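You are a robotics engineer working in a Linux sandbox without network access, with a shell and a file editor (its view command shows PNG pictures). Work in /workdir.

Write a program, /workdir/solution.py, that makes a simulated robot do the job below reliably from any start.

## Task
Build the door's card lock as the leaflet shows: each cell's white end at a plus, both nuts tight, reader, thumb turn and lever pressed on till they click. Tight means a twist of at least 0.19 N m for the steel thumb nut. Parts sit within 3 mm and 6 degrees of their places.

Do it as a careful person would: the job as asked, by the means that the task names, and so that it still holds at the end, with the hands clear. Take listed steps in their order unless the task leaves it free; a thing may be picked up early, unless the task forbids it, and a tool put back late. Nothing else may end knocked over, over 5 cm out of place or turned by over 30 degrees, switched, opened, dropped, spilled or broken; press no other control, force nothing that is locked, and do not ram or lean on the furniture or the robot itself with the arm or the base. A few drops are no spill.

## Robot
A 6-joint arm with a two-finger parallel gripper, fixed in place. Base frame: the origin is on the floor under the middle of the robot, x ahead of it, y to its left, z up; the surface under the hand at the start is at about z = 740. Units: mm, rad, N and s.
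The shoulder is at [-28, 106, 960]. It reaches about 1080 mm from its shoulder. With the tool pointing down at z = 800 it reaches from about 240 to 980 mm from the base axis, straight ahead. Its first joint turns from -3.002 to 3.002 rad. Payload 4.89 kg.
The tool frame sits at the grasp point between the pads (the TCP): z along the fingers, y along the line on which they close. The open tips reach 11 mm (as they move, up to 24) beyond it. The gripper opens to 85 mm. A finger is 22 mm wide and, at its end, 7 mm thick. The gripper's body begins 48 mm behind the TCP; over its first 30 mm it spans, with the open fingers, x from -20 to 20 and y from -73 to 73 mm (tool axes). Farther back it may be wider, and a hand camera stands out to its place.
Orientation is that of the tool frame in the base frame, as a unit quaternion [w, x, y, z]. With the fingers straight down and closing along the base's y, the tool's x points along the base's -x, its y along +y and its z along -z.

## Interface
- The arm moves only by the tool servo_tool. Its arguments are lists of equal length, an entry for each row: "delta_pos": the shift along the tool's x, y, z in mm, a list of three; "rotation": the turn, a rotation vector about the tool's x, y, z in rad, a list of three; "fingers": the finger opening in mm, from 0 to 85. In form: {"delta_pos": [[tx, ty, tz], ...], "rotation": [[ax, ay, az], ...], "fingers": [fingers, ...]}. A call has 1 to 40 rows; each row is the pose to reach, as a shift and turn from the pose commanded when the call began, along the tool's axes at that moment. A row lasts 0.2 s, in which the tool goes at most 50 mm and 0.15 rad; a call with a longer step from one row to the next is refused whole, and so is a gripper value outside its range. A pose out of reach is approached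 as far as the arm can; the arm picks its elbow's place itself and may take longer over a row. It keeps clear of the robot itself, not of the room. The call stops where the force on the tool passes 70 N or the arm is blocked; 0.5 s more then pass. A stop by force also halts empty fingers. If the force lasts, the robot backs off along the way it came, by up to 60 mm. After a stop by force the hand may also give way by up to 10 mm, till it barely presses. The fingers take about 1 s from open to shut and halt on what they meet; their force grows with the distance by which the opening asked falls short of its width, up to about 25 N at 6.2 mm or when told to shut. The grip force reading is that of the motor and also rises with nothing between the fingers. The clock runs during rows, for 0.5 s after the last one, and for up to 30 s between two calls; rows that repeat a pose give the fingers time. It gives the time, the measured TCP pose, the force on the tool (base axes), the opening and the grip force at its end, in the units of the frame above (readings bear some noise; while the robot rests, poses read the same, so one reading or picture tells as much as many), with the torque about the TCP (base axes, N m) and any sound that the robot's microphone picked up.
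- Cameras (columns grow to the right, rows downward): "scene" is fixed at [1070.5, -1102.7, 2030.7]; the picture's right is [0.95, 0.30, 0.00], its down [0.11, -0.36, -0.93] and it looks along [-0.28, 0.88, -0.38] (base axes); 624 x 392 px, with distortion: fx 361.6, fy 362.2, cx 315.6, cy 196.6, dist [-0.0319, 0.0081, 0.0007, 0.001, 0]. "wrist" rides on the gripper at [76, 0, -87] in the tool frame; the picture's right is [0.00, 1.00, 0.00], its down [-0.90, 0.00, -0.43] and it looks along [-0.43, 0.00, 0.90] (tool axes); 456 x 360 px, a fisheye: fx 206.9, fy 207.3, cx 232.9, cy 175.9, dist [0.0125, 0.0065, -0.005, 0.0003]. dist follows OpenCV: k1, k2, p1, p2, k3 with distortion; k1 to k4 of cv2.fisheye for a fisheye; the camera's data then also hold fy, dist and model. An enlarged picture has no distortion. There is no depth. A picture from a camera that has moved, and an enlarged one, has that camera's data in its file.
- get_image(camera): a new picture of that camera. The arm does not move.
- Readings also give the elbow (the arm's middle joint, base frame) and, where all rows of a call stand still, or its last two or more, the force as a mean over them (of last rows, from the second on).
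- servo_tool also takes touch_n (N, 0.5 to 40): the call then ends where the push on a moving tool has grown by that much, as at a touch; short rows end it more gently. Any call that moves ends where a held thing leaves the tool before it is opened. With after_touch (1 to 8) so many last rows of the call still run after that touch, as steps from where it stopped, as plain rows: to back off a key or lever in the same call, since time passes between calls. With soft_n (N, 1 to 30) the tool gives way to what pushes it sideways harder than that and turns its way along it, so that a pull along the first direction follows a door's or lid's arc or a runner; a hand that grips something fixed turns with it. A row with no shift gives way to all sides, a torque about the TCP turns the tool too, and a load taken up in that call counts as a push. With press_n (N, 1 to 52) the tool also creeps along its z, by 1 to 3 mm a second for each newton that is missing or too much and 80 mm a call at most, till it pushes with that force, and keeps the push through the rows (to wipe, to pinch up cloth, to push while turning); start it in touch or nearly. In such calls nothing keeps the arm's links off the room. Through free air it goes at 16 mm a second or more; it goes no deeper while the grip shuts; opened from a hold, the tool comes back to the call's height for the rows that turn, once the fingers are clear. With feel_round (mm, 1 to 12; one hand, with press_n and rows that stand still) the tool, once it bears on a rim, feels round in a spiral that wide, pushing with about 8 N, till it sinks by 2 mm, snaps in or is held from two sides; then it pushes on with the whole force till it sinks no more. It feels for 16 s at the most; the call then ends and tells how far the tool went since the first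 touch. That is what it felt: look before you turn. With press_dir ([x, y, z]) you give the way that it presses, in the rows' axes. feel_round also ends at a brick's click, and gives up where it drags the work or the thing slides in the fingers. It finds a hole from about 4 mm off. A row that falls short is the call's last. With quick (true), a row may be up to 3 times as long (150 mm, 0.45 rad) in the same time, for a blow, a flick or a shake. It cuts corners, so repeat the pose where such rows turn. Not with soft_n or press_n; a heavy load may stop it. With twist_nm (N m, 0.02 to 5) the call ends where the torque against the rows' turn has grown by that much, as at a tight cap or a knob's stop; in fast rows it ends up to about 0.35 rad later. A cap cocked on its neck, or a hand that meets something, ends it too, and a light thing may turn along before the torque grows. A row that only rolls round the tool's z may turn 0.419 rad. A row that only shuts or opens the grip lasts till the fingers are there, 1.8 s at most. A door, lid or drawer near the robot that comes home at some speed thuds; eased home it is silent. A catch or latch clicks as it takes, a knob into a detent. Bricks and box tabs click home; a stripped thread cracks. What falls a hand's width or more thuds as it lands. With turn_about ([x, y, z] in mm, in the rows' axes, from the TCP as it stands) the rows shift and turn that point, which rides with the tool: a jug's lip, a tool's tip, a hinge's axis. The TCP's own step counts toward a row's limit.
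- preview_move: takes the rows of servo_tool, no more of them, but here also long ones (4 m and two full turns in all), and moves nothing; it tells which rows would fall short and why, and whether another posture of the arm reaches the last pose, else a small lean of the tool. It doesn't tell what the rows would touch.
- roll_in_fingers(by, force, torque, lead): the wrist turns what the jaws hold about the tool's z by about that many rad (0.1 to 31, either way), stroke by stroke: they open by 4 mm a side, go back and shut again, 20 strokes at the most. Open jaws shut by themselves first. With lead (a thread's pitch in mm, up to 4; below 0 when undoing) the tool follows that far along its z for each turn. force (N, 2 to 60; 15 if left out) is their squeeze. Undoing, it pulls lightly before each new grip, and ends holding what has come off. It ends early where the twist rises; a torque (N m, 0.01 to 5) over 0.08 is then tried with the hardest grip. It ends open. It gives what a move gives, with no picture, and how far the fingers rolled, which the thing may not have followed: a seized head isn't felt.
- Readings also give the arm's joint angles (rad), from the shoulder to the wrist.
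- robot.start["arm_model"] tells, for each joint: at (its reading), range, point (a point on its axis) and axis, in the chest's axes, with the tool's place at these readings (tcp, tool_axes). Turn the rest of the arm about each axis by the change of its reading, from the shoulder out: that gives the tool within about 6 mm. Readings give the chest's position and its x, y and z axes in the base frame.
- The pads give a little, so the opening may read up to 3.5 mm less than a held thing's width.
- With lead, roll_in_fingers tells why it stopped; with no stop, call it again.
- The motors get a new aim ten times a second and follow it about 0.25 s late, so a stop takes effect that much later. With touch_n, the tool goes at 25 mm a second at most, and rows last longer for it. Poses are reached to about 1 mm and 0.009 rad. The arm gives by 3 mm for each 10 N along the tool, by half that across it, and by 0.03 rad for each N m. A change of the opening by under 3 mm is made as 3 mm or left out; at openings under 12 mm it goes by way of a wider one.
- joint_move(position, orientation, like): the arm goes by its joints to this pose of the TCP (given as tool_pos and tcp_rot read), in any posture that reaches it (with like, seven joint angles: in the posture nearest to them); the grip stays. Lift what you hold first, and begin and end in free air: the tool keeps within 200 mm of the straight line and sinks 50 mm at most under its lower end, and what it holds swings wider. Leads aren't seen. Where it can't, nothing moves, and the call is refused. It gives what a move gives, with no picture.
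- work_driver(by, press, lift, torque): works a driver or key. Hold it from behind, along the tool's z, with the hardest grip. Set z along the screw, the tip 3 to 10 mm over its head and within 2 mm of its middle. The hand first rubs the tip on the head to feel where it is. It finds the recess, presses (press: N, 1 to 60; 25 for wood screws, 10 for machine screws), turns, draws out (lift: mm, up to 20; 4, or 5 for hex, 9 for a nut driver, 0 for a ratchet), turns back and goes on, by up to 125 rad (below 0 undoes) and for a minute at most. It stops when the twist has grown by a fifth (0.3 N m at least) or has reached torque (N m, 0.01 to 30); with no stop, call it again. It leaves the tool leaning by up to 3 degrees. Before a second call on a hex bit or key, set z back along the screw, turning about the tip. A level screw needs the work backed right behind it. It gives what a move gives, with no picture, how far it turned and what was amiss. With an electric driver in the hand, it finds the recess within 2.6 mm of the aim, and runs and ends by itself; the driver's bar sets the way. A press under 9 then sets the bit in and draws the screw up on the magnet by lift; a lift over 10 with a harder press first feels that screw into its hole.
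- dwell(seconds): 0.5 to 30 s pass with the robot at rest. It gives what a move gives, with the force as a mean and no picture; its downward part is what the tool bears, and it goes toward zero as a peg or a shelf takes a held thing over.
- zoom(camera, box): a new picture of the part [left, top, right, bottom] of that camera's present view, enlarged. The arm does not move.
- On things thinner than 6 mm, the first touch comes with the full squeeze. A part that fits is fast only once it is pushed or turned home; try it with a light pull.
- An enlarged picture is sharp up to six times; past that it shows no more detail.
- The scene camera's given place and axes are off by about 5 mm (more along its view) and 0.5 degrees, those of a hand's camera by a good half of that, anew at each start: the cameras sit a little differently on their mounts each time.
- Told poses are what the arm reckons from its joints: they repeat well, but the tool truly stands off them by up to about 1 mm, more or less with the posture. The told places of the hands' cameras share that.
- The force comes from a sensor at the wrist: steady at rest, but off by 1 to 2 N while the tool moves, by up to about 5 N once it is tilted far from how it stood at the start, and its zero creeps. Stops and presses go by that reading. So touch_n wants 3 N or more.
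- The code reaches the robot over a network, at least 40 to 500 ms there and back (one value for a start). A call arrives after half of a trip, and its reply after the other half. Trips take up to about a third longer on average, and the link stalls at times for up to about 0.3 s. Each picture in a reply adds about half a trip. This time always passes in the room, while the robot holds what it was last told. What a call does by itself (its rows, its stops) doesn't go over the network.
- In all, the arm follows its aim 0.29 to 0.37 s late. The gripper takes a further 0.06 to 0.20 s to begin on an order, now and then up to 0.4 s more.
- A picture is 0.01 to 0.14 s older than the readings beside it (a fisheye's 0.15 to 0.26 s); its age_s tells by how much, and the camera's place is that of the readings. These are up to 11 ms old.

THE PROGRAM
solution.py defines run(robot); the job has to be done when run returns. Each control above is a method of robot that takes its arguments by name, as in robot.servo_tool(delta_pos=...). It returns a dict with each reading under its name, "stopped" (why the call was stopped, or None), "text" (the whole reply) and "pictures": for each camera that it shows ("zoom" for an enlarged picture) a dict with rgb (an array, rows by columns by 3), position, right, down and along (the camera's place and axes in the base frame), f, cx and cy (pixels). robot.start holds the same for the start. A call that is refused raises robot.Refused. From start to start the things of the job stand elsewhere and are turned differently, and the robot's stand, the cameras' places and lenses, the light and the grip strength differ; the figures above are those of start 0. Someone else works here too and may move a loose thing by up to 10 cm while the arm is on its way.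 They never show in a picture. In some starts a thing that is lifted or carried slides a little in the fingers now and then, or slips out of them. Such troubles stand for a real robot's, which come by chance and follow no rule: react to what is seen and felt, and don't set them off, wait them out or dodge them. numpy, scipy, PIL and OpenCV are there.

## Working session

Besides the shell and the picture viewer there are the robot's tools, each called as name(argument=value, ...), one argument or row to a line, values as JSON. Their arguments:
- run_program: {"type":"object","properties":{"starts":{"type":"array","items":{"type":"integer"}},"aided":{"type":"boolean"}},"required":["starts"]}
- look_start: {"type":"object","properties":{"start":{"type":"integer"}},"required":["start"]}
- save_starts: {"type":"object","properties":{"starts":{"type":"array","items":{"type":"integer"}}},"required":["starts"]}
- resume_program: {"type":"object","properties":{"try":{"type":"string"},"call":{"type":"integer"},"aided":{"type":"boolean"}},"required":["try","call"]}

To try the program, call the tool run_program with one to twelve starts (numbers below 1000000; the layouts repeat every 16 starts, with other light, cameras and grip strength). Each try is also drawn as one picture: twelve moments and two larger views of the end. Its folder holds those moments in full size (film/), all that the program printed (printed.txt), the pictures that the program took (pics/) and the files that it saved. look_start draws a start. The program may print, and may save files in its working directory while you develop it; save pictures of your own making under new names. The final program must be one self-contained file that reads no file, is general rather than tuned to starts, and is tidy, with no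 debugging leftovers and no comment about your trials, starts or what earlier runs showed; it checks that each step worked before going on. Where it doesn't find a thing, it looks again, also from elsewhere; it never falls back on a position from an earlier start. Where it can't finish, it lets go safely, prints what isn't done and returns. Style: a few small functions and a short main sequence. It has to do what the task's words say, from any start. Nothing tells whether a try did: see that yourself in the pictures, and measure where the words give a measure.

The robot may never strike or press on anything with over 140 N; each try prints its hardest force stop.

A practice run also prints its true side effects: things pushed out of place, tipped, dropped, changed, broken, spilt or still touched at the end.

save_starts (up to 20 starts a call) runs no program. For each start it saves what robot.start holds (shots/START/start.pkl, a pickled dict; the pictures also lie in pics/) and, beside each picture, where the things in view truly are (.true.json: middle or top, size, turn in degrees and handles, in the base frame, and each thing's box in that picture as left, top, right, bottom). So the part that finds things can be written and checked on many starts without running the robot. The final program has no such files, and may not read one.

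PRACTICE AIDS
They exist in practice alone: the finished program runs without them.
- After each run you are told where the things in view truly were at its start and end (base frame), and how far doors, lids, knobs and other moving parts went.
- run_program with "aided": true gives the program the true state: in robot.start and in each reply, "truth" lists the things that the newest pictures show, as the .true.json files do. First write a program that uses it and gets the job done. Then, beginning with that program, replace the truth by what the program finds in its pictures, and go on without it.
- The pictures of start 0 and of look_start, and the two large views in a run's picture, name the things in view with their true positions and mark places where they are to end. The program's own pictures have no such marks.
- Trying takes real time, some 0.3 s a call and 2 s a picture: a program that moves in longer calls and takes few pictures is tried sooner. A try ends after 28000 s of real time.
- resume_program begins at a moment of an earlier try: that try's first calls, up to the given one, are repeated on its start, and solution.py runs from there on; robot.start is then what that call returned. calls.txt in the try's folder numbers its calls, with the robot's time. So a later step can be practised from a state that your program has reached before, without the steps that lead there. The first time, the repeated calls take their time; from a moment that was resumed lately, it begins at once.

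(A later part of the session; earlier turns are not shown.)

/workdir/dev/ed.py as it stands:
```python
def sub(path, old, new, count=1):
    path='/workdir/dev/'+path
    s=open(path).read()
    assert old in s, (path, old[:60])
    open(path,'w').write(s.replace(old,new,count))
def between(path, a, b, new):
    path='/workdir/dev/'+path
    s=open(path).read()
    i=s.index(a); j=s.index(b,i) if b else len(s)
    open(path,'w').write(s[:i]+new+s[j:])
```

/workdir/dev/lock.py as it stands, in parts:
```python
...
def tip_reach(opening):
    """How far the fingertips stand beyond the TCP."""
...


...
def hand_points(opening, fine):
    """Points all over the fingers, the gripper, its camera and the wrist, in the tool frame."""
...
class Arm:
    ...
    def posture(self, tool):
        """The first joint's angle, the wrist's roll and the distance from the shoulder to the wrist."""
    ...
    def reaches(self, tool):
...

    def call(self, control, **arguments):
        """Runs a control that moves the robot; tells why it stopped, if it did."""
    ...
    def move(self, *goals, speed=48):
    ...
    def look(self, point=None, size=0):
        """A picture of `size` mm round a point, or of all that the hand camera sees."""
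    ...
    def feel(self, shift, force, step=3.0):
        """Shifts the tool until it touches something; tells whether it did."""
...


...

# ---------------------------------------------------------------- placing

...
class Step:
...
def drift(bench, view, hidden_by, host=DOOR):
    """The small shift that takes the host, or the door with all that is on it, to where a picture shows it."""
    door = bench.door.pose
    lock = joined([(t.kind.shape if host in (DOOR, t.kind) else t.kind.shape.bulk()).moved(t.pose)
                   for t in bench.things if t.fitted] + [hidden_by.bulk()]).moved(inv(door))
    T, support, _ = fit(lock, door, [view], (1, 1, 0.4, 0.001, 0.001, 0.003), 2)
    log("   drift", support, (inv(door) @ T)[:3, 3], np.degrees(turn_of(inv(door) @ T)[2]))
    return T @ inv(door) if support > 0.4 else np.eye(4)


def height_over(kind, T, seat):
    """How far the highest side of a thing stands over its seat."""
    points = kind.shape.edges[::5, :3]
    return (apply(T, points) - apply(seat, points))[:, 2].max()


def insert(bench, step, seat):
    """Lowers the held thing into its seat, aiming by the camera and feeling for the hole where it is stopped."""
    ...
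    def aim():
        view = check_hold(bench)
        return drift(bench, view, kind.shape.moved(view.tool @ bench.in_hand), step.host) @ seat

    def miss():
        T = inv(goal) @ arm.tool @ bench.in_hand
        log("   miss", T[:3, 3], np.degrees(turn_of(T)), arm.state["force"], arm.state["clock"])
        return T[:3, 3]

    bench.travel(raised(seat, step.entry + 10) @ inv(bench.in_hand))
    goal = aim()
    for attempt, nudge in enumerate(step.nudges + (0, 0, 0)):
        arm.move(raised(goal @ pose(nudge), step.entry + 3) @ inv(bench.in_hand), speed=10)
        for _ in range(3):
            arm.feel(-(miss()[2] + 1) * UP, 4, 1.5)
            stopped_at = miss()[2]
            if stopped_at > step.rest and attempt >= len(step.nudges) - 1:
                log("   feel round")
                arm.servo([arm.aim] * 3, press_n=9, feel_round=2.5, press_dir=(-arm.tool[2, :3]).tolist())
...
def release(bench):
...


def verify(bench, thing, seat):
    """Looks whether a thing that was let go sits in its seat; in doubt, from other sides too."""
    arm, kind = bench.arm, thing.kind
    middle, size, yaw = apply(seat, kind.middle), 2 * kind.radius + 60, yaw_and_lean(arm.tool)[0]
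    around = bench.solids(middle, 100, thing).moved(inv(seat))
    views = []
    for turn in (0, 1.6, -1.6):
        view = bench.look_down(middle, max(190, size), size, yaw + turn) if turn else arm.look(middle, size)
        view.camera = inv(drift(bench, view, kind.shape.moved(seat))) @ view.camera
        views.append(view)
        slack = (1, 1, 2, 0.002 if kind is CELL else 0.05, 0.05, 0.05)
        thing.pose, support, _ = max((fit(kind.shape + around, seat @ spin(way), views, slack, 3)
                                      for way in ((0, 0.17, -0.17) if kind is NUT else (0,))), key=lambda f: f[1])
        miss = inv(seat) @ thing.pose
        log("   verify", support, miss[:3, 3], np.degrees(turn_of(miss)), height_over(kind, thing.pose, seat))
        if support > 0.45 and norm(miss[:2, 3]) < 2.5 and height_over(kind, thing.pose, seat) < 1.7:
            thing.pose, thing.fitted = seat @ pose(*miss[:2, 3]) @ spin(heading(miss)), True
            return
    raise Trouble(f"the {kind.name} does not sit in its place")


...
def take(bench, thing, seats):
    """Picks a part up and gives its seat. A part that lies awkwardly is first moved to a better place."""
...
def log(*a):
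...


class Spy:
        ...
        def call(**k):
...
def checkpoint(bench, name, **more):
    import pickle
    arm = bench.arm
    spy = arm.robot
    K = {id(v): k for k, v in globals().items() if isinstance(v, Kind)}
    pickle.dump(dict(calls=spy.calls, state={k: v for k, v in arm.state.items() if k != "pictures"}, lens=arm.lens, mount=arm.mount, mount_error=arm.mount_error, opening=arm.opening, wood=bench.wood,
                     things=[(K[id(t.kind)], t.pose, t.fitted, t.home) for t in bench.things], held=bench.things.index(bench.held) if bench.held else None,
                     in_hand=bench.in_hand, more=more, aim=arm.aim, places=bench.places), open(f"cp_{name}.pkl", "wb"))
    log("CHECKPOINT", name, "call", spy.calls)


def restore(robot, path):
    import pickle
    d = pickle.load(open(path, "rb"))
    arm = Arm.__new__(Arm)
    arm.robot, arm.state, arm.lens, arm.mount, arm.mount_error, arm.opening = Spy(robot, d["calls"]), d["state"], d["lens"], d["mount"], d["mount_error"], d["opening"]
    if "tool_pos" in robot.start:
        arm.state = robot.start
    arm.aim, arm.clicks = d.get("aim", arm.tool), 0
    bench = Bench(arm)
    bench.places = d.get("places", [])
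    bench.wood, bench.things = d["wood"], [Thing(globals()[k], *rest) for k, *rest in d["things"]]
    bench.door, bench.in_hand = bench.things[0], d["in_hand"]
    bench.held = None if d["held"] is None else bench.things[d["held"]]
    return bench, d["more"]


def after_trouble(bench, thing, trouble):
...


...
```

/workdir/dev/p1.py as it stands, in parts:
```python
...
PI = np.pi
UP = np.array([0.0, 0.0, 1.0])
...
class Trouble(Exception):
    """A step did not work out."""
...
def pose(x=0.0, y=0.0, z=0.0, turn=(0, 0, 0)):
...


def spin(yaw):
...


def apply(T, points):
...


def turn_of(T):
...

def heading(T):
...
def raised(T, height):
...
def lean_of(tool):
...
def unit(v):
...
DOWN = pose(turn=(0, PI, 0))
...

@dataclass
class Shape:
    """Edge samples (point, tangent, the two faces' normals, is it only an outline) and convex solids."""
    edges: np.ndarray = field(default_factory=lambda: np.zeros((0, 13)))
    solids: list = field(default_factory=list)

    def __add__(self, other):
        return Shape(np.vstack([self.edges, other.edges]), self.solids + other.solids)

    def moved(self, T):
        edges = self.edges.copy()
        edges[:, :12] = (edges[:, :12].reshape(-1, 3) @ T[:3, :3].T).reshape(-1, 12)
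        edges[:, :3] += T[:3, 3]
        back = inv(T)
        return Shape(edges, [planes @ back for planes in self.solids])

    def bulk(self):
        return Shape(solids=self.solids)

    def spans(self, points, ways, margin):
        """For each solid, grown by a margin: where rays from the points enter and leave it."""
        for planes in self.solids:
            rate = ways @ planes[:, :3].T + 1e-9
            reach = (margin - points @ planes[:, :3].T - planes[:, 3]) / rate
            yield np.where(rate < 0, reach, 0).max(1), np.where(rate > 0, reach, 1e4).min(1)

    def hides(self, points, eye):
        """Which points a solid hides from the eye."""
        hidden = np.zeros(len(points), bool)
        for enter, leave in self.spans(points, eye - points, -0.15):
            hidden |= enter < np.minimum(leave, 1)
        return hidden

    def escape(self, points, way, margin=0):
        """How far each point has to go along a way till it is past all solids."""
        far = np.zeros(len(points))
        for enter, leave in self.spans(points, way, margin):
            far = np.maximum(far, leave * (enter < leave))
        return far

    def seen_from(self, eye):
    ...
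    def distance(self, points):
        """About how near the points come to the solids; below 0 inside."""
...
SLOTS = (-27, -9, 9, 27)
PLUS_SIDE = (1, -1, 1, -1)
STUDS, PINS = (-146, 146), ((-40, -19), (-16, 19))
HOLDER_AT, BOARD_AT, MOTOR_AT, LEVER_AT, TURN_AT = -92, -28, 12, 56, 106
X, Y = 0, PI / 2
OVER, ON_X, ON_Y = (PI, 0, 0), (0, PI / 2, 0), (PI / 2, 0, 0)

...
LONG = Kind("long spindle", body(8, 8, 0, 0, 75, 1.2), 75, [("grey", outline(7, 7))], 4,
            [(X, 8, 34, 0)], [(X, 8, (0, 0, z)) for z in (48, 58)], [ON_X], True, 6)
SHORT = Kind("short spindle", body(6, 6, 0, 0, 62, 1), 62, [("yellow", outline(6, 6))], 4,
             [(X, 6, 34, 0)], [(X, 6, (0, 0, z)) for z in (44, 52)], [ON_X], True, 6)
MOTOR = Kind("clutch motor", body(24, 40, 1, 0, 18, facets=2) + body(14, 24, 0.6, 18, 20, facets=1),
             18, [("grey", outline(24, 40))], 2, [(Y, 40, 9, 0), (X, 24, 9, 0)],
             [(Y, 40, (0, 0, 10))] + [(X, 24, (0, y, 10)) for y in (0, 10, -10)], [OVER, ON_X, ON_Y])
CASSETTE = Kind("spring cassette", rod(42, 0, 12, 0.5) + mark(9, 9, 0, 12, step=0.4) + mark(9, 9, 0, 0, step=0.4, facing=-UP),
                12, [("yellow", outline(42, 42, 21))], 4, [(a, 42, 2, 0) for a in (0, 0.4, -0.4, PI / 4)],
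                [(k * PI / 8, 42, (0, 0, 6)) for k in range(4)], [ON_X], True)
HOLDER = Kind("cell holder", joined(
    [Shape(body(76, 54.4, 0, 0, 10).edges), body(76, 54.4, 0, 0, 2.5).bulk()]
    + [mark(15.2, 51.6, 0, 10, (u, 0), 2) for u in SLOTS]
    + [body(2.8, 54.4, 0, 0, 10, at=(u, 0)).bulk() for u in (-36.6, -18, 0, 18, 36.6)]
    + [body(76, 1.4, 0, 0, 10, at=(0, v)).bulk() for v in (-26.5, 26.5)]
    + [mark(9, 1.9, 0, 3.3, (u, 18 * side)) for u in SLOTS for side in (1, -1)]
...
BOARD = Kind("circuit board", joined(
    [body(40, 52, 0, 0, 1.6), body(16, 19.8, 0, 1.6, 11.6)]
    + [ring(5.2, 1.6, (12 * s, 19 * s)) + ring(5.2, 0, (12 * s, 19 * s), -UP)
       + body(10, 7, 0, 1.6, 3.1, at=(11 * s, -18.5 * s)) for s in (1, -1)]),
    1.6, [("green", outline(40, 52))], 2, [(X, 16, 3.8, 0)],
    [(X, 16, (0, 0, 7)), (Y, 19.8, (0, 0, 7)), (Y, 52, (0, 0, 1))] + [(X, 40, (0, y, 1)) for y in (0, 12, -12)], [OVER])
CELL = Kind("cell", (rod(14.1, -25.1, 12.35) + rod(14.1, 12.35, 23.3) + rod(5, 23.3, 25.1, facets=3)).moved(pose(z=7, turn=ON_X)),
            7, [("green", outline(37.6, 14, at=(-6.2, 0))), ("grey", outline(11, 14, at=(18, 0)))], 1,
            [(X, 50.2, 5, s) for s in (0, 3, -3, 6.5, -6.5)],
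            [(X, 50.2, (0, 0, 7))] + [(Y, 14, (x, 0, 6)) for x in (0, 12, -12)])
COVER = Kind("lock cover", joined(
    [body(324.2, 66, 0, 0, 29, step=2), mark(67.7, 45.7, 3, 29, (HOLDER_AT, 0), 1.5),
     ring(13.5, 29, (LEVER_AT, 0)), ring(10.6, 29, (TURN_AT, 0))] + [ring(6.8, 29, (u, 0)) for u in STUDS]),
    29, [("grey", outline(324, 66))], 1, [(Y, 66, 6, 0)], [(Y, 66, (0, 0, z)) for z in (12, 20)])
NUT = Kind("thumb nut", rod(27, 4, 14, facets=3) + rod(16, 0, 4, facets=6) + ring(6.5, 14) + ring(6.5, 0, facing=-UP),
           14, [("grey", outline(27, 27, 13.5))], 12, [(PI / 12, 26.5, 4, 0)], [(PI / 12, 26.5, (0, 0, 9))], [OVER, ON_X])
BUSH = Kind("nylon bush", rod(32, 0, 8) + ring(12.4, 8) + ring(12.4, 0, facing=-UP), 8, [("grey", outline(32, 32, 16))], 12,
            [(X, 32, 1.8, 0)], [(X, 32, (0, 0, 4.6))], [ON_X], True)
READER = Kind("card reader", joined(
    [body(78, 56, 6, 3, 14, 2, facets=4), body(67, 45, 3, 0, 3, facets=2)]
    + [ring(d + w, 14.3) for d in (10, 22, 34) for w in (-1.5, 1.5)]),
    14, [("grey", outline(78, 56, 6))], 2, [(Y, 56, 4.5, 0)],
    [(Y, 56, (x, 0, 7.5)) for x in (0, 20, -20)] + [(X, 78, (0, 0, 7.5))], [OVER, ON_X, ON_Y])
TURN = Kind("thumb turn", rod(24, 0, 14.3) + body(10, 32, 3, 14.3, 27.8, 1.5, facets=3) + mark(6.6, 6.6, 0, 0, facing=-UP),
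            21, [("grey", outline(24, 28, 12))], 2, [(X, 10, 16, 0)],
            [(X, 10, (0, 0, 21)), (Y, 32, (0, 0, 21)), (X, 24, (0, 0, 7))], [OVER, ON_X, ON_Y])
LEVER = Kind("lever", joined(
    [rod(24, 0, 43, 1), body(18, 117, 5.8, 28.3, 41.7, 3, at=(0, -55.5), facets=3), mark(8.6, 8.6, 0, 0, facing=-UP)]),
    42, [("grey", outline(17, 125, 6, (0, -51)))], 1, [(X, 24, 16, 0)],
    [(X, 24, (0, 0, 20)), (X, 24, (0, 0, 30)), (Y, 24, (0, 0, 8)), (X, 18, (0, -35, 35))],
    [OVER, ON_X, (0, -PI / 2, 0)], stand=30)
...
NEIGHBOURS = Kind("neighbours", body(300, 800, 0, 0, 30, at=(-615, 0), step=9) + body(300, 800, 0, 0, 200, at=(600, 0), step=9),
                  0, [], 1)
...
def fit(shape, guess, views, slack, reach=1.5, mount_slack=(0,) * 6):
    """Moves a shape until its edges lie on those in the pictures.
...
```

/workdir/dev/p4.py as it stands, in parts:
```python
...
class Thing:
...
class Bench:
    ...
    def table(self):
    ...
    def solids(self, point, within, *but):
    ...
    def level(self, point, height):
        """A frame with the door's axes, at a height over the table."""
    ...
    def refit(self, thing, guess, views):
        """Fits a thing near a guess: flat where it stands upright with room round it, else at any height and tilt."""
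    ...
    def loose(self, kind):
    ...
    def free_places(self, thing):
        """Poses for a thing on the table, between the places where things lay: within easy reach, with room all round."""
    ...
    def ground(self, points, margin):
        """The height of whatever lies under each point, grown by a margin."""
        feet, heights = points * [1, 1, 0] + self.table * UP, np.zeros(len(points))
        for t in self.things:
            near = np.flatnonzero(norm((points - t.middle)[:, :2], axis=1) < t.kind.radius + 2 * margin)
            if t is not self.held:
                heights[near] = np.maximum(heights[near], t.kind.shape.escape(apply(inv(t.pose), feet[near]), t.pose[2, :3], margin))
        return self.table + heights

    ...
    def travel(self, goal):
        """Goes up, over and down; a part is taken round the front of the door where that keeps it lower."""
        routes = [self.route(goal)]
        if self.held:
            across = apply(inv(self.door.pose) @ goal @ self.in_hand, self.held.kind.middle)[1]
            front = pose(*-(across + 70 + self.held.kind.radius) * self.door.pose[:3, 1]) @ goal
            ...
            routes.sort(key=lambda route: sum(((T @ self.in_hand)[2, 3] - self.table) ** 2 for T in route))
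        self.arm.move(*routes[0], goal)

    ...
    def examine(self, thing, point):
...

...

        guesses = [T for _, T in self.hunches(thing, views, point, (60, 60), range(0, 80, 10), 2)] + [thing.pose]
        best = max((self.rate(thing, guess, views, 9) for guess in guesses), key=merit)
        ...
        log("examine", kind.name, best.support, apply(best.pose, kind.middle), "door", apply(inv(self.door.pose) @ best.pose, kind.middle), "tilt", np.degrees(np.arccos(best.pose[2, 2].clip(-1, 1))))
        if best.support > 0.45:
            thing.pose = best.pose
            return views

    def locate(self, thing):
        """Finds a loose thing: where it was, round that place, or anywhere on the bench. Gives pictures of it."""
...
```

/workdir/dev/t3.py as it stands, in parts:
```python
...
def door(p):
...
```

```bash
cd /workdir && python - <<'E'
import sys; sys.path.insert(0,'/workdir/dev')
from ed import *
sub('p4.py','''        """The height of whatever lies under each point, grown by a margin."""
        feet, heights = points * [1, 1, 0] + self.table * UP, np.zeros(len(points))''','''        """The height of whatever lies under each point, grown by a margin."""
        feet, heights = points * [1, 1, 0] + self.table * UP, np.full(len(points), float(margin))''')
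sub('p4.py','''        self.arm.move(*routes[0], goal)''','''        self.arm.move(*routes[0], goal, speed=32 if self.held else 48)''')
sub('p4.py','''point, (60, 60), range(0, 80, 10), 2)]''','''point, (80, 80), range(0, 80, 10), 2)]''')
sub('p4.py','''        if best.support > 0.45:
            thing.pose = best.pose
''','''        if best.support > 0.45:
            thing.pose = self.refit(thing, best.pose, views).pose
''')
# pinches get a turn that brings the thing's y onto the closing direction
sub('p1.py','''X, Y = 0, PI / 2
''','''X, Y, Z, BACK_Z = (0, 0, PI / 2), (0, 0, 0), (PI / 2, 0, 0), (-PI / 2, 0, 0)  # turns that bring y onto a closing direction
''')
sub('p1.py','''[(X, 8, (0, 0, z)) for z in (48, 58)], [ON_X]''','''[(X, 8, (0, 0, z)) for z in (48, 58)] + [(a, 75, (0, 0, 37.5)) for a in (Z, BACK_Z)], [ON_X]''')
sub('p1.py','''[(X, 6, (0, 0, z)) for z in (44, 52)], [ON_X]''','''[(X, 6, (0, 0, z)) for z in (44, 52)] + [(a, 62, (0, 0, 31)) for a in (Z, BACK_Z)], [ON_X]''')
sub('p1.py','''[(a, 42, 2, 0) for a in (0, 0.4, -0.4, PI / 4)]''','''[((0, 0, a), 42, 2, 0) for a in (0, 0.4, -0.4, PI / 4)]''')
sub('p1.py','''[(k * PI / 8, 42, (0, 0, 6)) for k in range(4)]''','''[((0, 0, k * PI / 8), 42, (0, 0, 6)) for k in range(4)]''')
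sub('p1.py','''[(PI / 12, 26.5, 4, 0)], [(PI / 12, 26.5, (0, 0, 9))]''','''[((0, 0, PI / 12), 26.5, 4, 0)], [((0, 0, PI / 12), 26.5, (0, 0, 9))]''')
between('p5.py','@dataclass\nclass Grasp','# ---------------------------------------------------------------- placing','''@dataclass
class Grasp:
    cost: float
    tool: np.ndarray  # the tool's pose in the thing's frame
    width: float
    rest: np.ndarray  # the thing's pose, as it is let go, in the frame of its seat


def closings(kind, direction):
    """The hand pointing down and closing along a direction of a thing, in all the ways round that are alike."""
    ways = np.lcm(kind.symmetry, 2)
    return [spin(2 * PI * way / ways) @ pose(turn=direction) @ DOWN for way in range(ways)]


@lru_cache
def fitting_grasps(kind):
    """The ways to hold a kind of thing from above."""
    grasps = []
    for rank, (direction, width, tips, side) in enumerate(kind.grips):
        for hand, lean, higher in product(closings(kind, direction), (0, 0.12, -0.12, 0.24, -0.24), (0, 1.5)):
            corner = side - 7 * lean / 0.24
            tool = (pose(z=tips + higher + (11 - abs(corner)) * abs(np.sin(lean))) @ hand
                    @ pose(turn=(0, lean, 0)) @ pose(-corner, 0, -tip_reach(width)))
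            grasps.append(Grasp(0.3 * rank + 10 * abs(lean) + 4 * higher, tool, width, np.eye(4)))
    return grasps


def resting(kind, tool, width):
    """The most upright pose in which a hand can put a thing on the table; from there it tips into its seat."""
    axis = unit(np.cross(UP, tool[:3, 2]) + 1e-6 * tool[:3, 1])
    for tilt in np.arange(max(0, lean_of(tool) - STEEPEST + 0.01), PI, 0.1):
        T = pose(turn=tilt * axis)
        pivot = kind.points[apply(T, kind.points)[:, 2].argmin()]
        T = pose(*pivot * [1, 1, 0] - apply(T, pivot)) @ T
        if apply(T @ tool, hand_points(width + 5, 12))[:, 2].min() > 0:
            break
    return T


def pinching_grasps(thing, to_table):
    """The ways to take a thing from any side that it shows; those that let it be put down upright are cheapest."""
    kind, grasps = thing.kind, []
    for direction, width, point in kind.pinches:
        for hand, lean in product(closings(kind, direction), np.arange(-PI, PI, PI / 24)):
            hand = pose(*point) @ hand @ pose(turn=(0, lean, 0))
            for bite, corner in product((3, 7), (0, 8.5, -8.5)) if handy(thing.pose @ hand) else ():
                tool = hand @ pose(corner, 0, bite - tip_reach(width))
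                rest = resting(kind, tool, width) if to_table else np.eye(4)
                cost = 12 * norm(turn_of(rest)) + 3 * lean_of(thing.pose @ tool) + 2 * lean_of(rest @ tool)
                grasps.append(Grasp(cost + abs(corner) / 6 - bite / 3, tool, width, rest))
    return grasps


def handy(tool):
    return lean_of(tool) < STEEPEST and abs(tool[2, 1]) < 0.6


def way_out(tool):
    """The steepest way along the pads."""
    return unit(UP - tool[2, 1] * tool[:3, 1])


def room(bench, thing, T, grasp):
    """How far the slightly opened hand stays from everything else when the thing is at T; -1 where it cannot be."""
    arm, tool, hand = bench.arm, T @ grasp.tool, hand_points(grasp.width + 5, 3)
    if not (handy(tool) and arm.reaches(tool) and arm.reaches(raised(tool, 100))):
        return -1
    points, joints = apply(tool, hand), arm.posture(tool)[2]
    if points[:, 2].min() < bench.table + 0.5 or (bench.ground(joints, 60) > joints[:, 2]).any():
        return -1
    if thing.kind.shape.escape(apply(grasp.tool, hand), way_out(tool) @ T[:3, :3]).any():
        return -1
    return bench.solids(tool[:3, 3], 220, thing).distance(points)


def unseen(bench, thing, tool):
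    """The share of a thing that others hide from the camera as the hand comes down on it."""
    eye = (raised(tool, 25) @ bench.arm.mount)[:3, 3]
    return bench.solids(thing.middle, 80, thing).hides(apply(thing.pose, thing.kind.points), eye).mean()


def choose_grasp(bench, thing, grasps, seats):
    """The best grasp that has room both where the thing lies and at one of the seats, and that seat."""
    least, best = np.inf, None
    for grasp in sorted(grasps, key=lambda g: g.cost):
        if grasp.cost + 1 > least:
            break
        tool, here = thing.pose @ grasp.tool, room(bench, thing, thing.pose, grasp)
        if here < 0.5:
            continue
        picking = grasp.cost + max(0, 6 - here) + 4 * unseen(bench, thing, tool)
        for seat in seats if picking < least else ():
            rolls = [abs(bench.arm.posture(T)[1]) for T in (tool, seat @ grasp.rest @ grasp.tool)]
            cost = picking + 0.1 * sum(rolls) + max(0, max(rolls) - 2.5)
            if cost < least:
                there = room(bench, thing, raised(seat @ grasp.rest, 4.5), grasp)
                if there > 0.3 and cost + max(0, 2 - there) < least:
                    least, best = cost + max(0, 2 - there), (grasp, seat)
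    return best


def grip(bench, thing, grasp, views):
    """Comes down on a thing, looks at it once more on the way, and grips it."""
    arm, kind, goal = bench.arm, thing.kind, thing.pose @ grasp.tool
    arm.opening = min(85, round(grasp.width + np.clip(2 + 2 * room(bench, thing, thing.pose, grasp), 5, 9)))
    depth = apply(thing.pose, kind.points)[:, 2].max() - apply(goal, hand_points(arm.opening, 12))[:, 2].min()
    way = way_out(goal) / way_out(goal)[2]
    log("grasp", inv(grasp.tool)[:3, 3], "width", grasp.width, "lean", lean_of(goal), "then", lean_of(grasp.rest @ grasp.tool), "rest", norm(turn_of(grasp.rest)), "cost", grasp.cost, "open", arm.opening)
    bench.travel(pose(*(depth + 15) * way) @ goal)
    view = arm.look(thing.middle, 2 * kind.radius + 25)
    T = bench.refit(thing, thing.pose, views + [view]).pose
    seen = fit(kind.shape + bench.solids(thing.middle, 80, thing).moved(inv(T)), T, [view], (0.3,) * 3 + (0.003,) * 3, 0)
    log("pregrasp", kind.name, seen.support, (inv(thing.pose) @ T)[:3, 3], "z", T[2, 3] - bench.table, "tilt", np.degrees(np.arccos(T[2, 2].clip(-1, 1))))
    if seen.support < 0.4 and unseen(bench, thing, goal) < 0.7 and not thing.astray:
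        raise Trouble(f"the {kind.name} is not where it was")
    thing.pose, goal = T, T @ grasp.tool
    arm.move(pose(*(depth + 7) * way) @ goal)
    if arm.feel(goal[:3, 3] - arm.aim[:3, 3], 5) and arm.tool[2, 3] > goal[2, 3] + 1.5:
        raise Trouble(f"the fingers met something beside the {kind.name}")
    width = arm.grip(0)
    log("   grip", width, grasp.width, arm.state["force"], (inv(goal) @ arm.tool)[:3, 3])
    if not grasp.width - 4 < width < grasp.width + 2:
        raise Trouble(f"the {kind.name} is not in the fingers")
    bench.held, bench.in_hand = thing, inv(arm.tool) @ T
    bench.in_hand[1, 3] = inv(grasp.tool)[1, 3]


def check_hold(bench):
    """Measures how the held thing sits in the fingers; gives the picture."""
    arm, kind = bench.arm, bench.held.kind
    middle = apply(arm.tool @ bench.in_hand, kind.middle)
    view = arm.look(middle, 2 * kind.radius + 30)
    shape = kind.shape.moved(bench.in_hand) + bench.solids(middle, 80, bench.held).moved(inv(view.tool))
    best = fit(shape, view.tool, [view], (0.3, 0.5, 0.2, 0.01, 0.005, 0.03), 2)
    log("   hold", best.support, (inv(view.tool) @ best.pose)[:3, 3], np.degrees(turn_of(inv(view.tool) @ best.pose)), arm.state["grip_width"])
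    if best.support < 0.6 or norm(best.pose[:3, 3] - view.tool[:3, 3]) > 1:
        slid = fit(shape, view.tool, [view], (3, 0.5, 3, 0.03, 0.1, 0.05), 5)
        log("   slid?", slid.support, (inv(view.tool) @ slid.pose)[:3, 3], np.degrees(turn_of(inv(view.tool) @ slid.pose)))
        if slid.support > best.support + 0.2:
            best = slid
    if best.support < 0.3:
        raise Trouble(f"the {kind.name} is not seen in the fingers")
    bench.in_hand = inv(view.tool) @ best.pose @ bench.in_hand
    return view


''')
sub('p5.py','''@dataclass
class Grasp:''','''STEEPEST = 1.1  # the most that the hand leans


@dataclass
class Grasp:''')
sub('p5.py','''    T, support, _ = fit(lock, door, [view], (1, 1, 0.4, 0.001, 0.001, 0.003), 2)
    log("   drift", support, (inv(door) @ T)[:3, 3], np.degrees(turn_of(inv(door) @ T)[2]))
    return T @ inv(door) if support > 0.4 else np.eye(4)''','''    best = fit(lock, door, [view], (1, 1, 0.4, 0.001, 0.001, 0.003), 2)
    log("   drift", best.support, (inv(door) @ best.pose)[:3, 3], np.degrees(turn_of(inv(door) @ best.pose)[2]))
    return best.pose @ inv(door) if best.support > 0.4 else np.eye(4)''')
sub('p5.py','''    points = kind.shape.edges[::5, :3]
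    return (apply(T, points) - apply(seat, points))[:, 2].max()
''','''    return (apply(T, kind.points) - apply(seat, kind.points))[:, 2].max()


def sits(thing, seat, height):
    """Whether a thing is at its seat and no more than a height over it."""
    miss = inv(seat) @ thing.pose
    turned = thing.kind.symmetry < 12 and abs(heading(miss)) > 0.09
    return norm(miss[:2, 3]) < 2.5 and not turned and height_over(thing.kind, thing.pose, seat) < height
''')
sub('p5.py','''    bench.travel(raised(seat, step.entry + 10) @ inv(bench.in_hand))
    goal = aim()''','''    arm.move(raised(arm.aim, 20), speed=15)
    check_hold(bench)
    bench.travel(raised(seat, step.entry + 10) @ inv(bench.in_hand))
    goal = aim()''')
between('p5.py','        thing.pose, support, _ = max((fit',None,'''        best = max(fit(kind.shape + around, seat @ spin(way), views, slack, 3) for way in ((0, 0.17, -0.17) if kind is NUT else (0,)))
        thing.pose, miss = best.pose, inv(seat) @ best.pose
        log("   verify", best.support, miss[:3, 3], np.degrees(turn_of(miss)), height_over(kind, thing.pose, seat))
        if best.support > 0.45 and sits(thing, seat, 1.2 + 0.5 * len(views) + kind.radius / 100):
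            thing.pose, thing.fitted = seat @ pose(*miss[:2, 3]) @ spin(heading(miss)), True
            return
    raise Trouble(f"the {kind.name} does not sit in its place")
''')
open('/workdir/dev/p6.py','w').write('''

def set_down(bench, grasp, seat):
    """Puts the held thing on the table."""
    arm, thing = bench.arm, bench.held
    arm.move(raised(arm.aim, 20), speed=15)
    bench.travel(raised(seat @ grasp.rest, 10) @ grasp.tool)
    arm.feel(-15 * UP, 4, 1.5)
    release(bench)
    thing.pose, thing.astray = seat, True


def tighten(bench):
    """Screws the held nut down until the twist at the wrist is well over what counts as tight."""
    arm, nut = bench.arm, bench.held
    start, stopped = arm.tool[2, 3], None
    nut.pose, bench.held, arm.opening = arm.tool @ bench.in_hand, None, 40.0
    for _ in range(6):
        stopped = arm.call("roll_in_fingers", by=31, force=15, torque=NUT_TWIST, lead=1)
        log("   rolled", start - arm.tool[2, 3], arm.state["text"].split("fingers rolled")[-1].replace("\\n", " "))
        if stopped or start - arm.tool[2, 3] > 8:
            break
    arm.move(raised(arm.aim, 45), speed=25)
    if "torque asked" not in (stopped or ""):
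        raise Trouble("the nut does not come tight")


def press_home(bench):
    """Presses the held part on until it clicks; without a click, a light pull has to show that it is fast."""
    arm = bench.arm
    for force in (14, 19, 24):
        if not arm.clicks:
            arm.feel(-(force / 3 + 4) * UP, force, 0.7)
            log("   pressed", force, arm.clicks, arm.tool[2, 3], arm.state["force"])
    if not arm.clicks and not arm.feel(6 * UP, 4, 0.5):
        raise Trouble(f"the {bench.held.kind.name} does not click")
    release(bench)


# ---------------------------------------------------------------- the job

NUT_TWIST = 0.3
STEPS = [
    Step(LONG, pose(LEVER_AT, 0, -30), 30, 5),
    Step(SHORT, pose(TURN_AT, 0, -30), 30, 5),
    Step(MOTOR, pose(MOTOR_AT, 0, -6.8), 7, 3),
    Step(CASSETTE, pose(LEVER_AT), 45, 5),
    Step(HOLDER, pose(HOLDER_AT, 0, -6.8), 7, 4.5),
    Step(BOARD, pose(BOARD_AT, 0, 3.2), 8, 3),
    *[Step(CELL, pose(u, 0, 3.1) @ spin(side * PI / 2), 7, 4.5, host=HOLDER, nudges=(0, 0.7, -0.7, 0))
      for u, side in zip(SLOTS, PLUS_SIDE)],
    Step(COVER, pose(z=-10), 29, 4),
    *[Step(NUT, pose(u, 0, 19), 13, 9, tighten) for u in STUDS],
    Step(BUSH, pose(LEVER_AT, 0, 19), 26, 5),
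    Step(READER, pose(HOLDER_AT, 0, 16), 3, 2.1, press_home),
    Step(TURN, pose(TURN_AT, 0, 19), 13, 4, press_home),
    Step(LEVER, pose(LEVER_AT, 0, 27), 18, 4, press_home),
]


def seats_of(bench, step):
    host = next(t for t in bench.things if t.kind is step.host)
    return [host.pose @ step.at @ spin(2 * PI * k / step.kind.symmetry) for k in range(step.kind.symmetry)]


def grasp_to_fit(bench, thing, seats):
    """A grasp and a seat for a part as it lies, if there are any. Tall parts can be fitted with a leaning hand."""
    choice = choose_grasp(bench, thing, fitting_grasps(thing.kind), seats)
    return choice or thing.kind.stand and choose_grasp(bench, thing, pinching_grasps(thing, False), seats)


def handiest(bench, step):
    """The loose part of a step's kind that is easiest to take."""
    def cost(thing):
        choice = grasp_to_fit(bench, thing, seats_of(bench, step))
        return choice[0].cost if choice else 1e3
    things = bench.loose(step.kind)
    return min(things, key=cost) if len(things) > 1 else things[0]


def shift(bench, thing, views):
    """Moves a part that lies awkwardly to a free place, and turns it upright as far as the hand can."""
    choice = choose_grasp(bench, thing, pinching_grasps(thing, True), bench.free_places(thing))
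    if not choice:
        raise Trouble(f"there is no way to take the {thing.kind.name}")
    log("SHIFT", thing.kind.name, apply(inv(bench.door.pose), choice[1][:3, 3]))
    grip(bench, thing, choice[0], views)
    set_down(bench, *choice)


def advance(bench, step, thing):
    """Does what a part needs next, as it is found: shifts it, or fits it and looks that it sits."""
    views, seats = bench.locate(thing), seats_of(bench, step)
    under = [seat for seat in seats if sits(thing, seat, step.rest if step.finish else 2)]
    if under and not step.finish:
        return verify(bench, thing, under[0])
    choice = grasp_to_fit(bench, thing, under or seats)
    if not choice:
        return shift(bench, thing, views)
    grasp, seat = choice
    grip(bench, thing, grasp, views)
    bench.arm.clicks = 0
    if not under:
        insert(bench, step, seat)
    (step.finish or release)(bench)
    verify(bench, thing, seat)


def clear_hand(bench):
    """After trouble: puts down what the hand still holds, opens it and lifts it clear."""
    arm, thing = bench.arm, bench.held
    if thing and arm.grip(0) > 2:
        tool, width = inv(bench.in_hand), round(arm.state["grip_width"])
        grasp = Grasp(0, tool, width, resting(thing.kind, tool, width))
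        try:
            for seat in bench.free_places(thing):
                if room(bench, thing, raised(seat @ grasp.rest, 4.5), grasp) > 2:
                    return set_down(bench, grasp, seat)
        except Trouble as trouble:
            print(trouble)
        if arm.grip(0) > 2:
            arm.feel(-110 * UP, 4)
    if thing:
        thing.pose, bench.held = bench.level(apply(arm.tool @ bench.in_hand, thing.kind.middle), 0), None
    arm.grip(min(85, max(arm.opening, arm.state["grip_width"] + 6)))
    arm.move(raised(arm.aim, 45), speed=25)


def do(bench, step):
    """Fits one part, looking and trying again after trouble."""
    thing = handiest(bench, step)
    for _ in range(12):
        try:
            advance(bench, step, thing)
        except Trouble as trouble:
            print(f"{step.kind.name}: {trouble}")
            log("TROUBLE", trouble, "call", bench.arm.robot.calls)
            log.after_trouble(bench, thing, trouble)
            thing.astray = True
            clear_hand(bench)
        if thing.fitted:
            return
    raise Trouble(f"the {step.kind.name} could not be fitted")
''')
sub('p9.py','t.fitted, t.home)','t.fitted, t.astray)')
sub('p9.py','[Thing(globals()[k], *rest) for k, *rest in d["things"]]','[Thing(globals()[k], T, f, a is True) for k, T, f, a in d["things"]]')
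sub('p9.py','''    bench.door, bench.in_hand = bench.things[0], d["in_hand"]
''','''    bench.door, bench.in_hand = bench.things[0], d["in_hand"]
    if not any(t.kind is NEIGHBOURS for t in bench.things):
        bench.things.append(Thing(NEIGHBOURS, bench.level(bench.door.pose[:3, 3], 0)))
''')
E
bash dev/mk.sh dev/e6.py
cat > dev/t17.py <<'E'
import sys,time,glob; sys.path.insert(0,'/workdir/dev')
from lock import *
import lock
lock.log=lambda *a:None
np.set_printoptions(precision=2,suppress=True,linewidth=200)
class R: start={}; Refused=Exception
for run in sys.argv[1:]:
    b,_=restore(R,f'/workdir/runs/{run}/cp_0.pkl')
    out=[]
    for st in STEPS:
        t0=time.time()
        th=handiest(b,st); seats=seats_of(b,st)
        c=grasp_to_fit(b,th,seats)
        if not c:
            c2=choose_grasp(b,th,pinching_grasps(th,True),b.free_places(th))
            if not c2: out.append(f'{st.kind.name}: NONE'); c=(None,seats[0])
            else:
                out.append(f'{st.kind.name}: shift w{c2[0].width} lean {lean_of(th.pose@c2[0].tool):.2f} rest {norm(turn_of(c2[0].rest)):.2f} room {room(b,th,th.pose,c2[0]):.1f} t {time.time()-t0:.1f}')
                th.pose=c2[1]; c=grasp_to_fit(b,th,seats)
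                if not c: out.append('THEN NONE'); c=(None,seats[0])
        elif c[0].cost>0.01 or room(b,th,th.pose,c[0])<3: out.append(f'{st.kind.name}: cost {c[0].cost:.1f} lean {lean_of(th.pose@c[0].tool):.2f} room {room(b,th,th.pose,c[0]):.1f} t {time.time()-t0:.1f}')
        th.pose,th.fitted=c[1],True
    print(run,' | '.join(out),flush=True)
E
export OMP_NUM_THREADS=1 OPENBLAS_NUM_THREADS=1; (python dev/t17.py 023_start0 023_start1 023_start2 024_start6 > /tmp/a3.txt 2>&1 & python dev/t17.py 023_start3 023_start4 023_start5 024_start7 > /tmp/a7.txt 2>&1; wait); cat /tmp/a3.txt /tmp/a7.txt
```

```text
023_start0 short spindle: cost 2.4 lean 0.24 room 9.9 t 0.2 | cell: cost 3.3 lean 0.24 room 8.8 t 2.1 | cell: shift w14 lean 0.39 rest 0.00 room 2.5 t 6.0 | cell: NONE | lever: cost 2.4 lean 0.24 room 16.4 t 0.1
023_start1 spring cassette: shift w42 lean 0.26 rest 0.00 room 22.4 t 2.4 | cell: cost 1.2 lean 0.12 room 5.5 t 0.3 | cell: cost 1.2 lean 0.12 room 12.8 t 0.2 | cell: shift w50.2 lean 0.39 rest 0.00 room 29.8 t 2.7 | cell: shift w14 lean 0.65 rest 0.00 room 5.1 t 2.9 | nylon bush: shift w32 lean 0.00 rest 0.00 room 7.7 t 4.3
023_start2 short spindle: cost 1.2 lean 0.12 room 9.9 t 0.1 | clutch motor: shift w40 lean 0.39 rest 0.00 room 8.0 t 1.5 | cell: cost 8.4 lean 0.24 room 1.5 t 6.3 | cell: shift w14 lean 0.00 rest 0.00 room 5.2 t 6.4 | lever: cost 2.4 lean 0.24 room 16.4 t 0.1
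024_start6 cell: cost 0.0 lean 0.04 room 2.3 t 4.5 | cell: shift w14 lean 0.13 rest 0.00 room 11.5 t 5.8
023_start3 long spindle: cost 1.2 lean 0.12 room 9.0 t 0.1 | short spindle: cost 2.4 lean 0.24 room 2.2 t 0.1 | cell: cost 0.3 lean 0.00 room 17.9 t 0.9 | cell: cost 0.3 lean 0.00 room 7.4 t 0.9 | cell: cost 1.5 lean 0.12 room 4.1 t 1.7 | cell: shift w50.2 lean 0.65 rest 0.00 room 45.9 t 4.2
023_start4 long spindle: cost 1.2 lean 0.12 room 9.0 t 0.1 | short spindle: cost 2.4 lean 0.24 room 2.2 t 0.1 | cell: cost 1.5 lean 0.12 room 12.9 t 2.2 | cell: shift w50.2 lean 0.65 rest 0.00 room 16.3 t 5.2 | cell: NONE
023_start5 short spindle: cost 1.2 lean 0.12 room 9.9 t 0.2 | spring cassette: NONE | cell holder: NONE | circuit board: cost 2.4 lean 0.24 room 5.0 t 0.3 | cell: cost 0.0 lean 0.00 room 1.8 t 3.5 | cell: cost 0.0 lean 0.02 room 2.6 t 2.6 | cell: shift w50.2 lean 0.39 rest 0.00 room 1.2 t 2.8 | lever: cost 2.4 lean 0.24 room 16.4 t 0.0
024_start7 cell: cost 1.2 lean 0.00 room 1.9 t 1.2 | thumb turn: NONE
```

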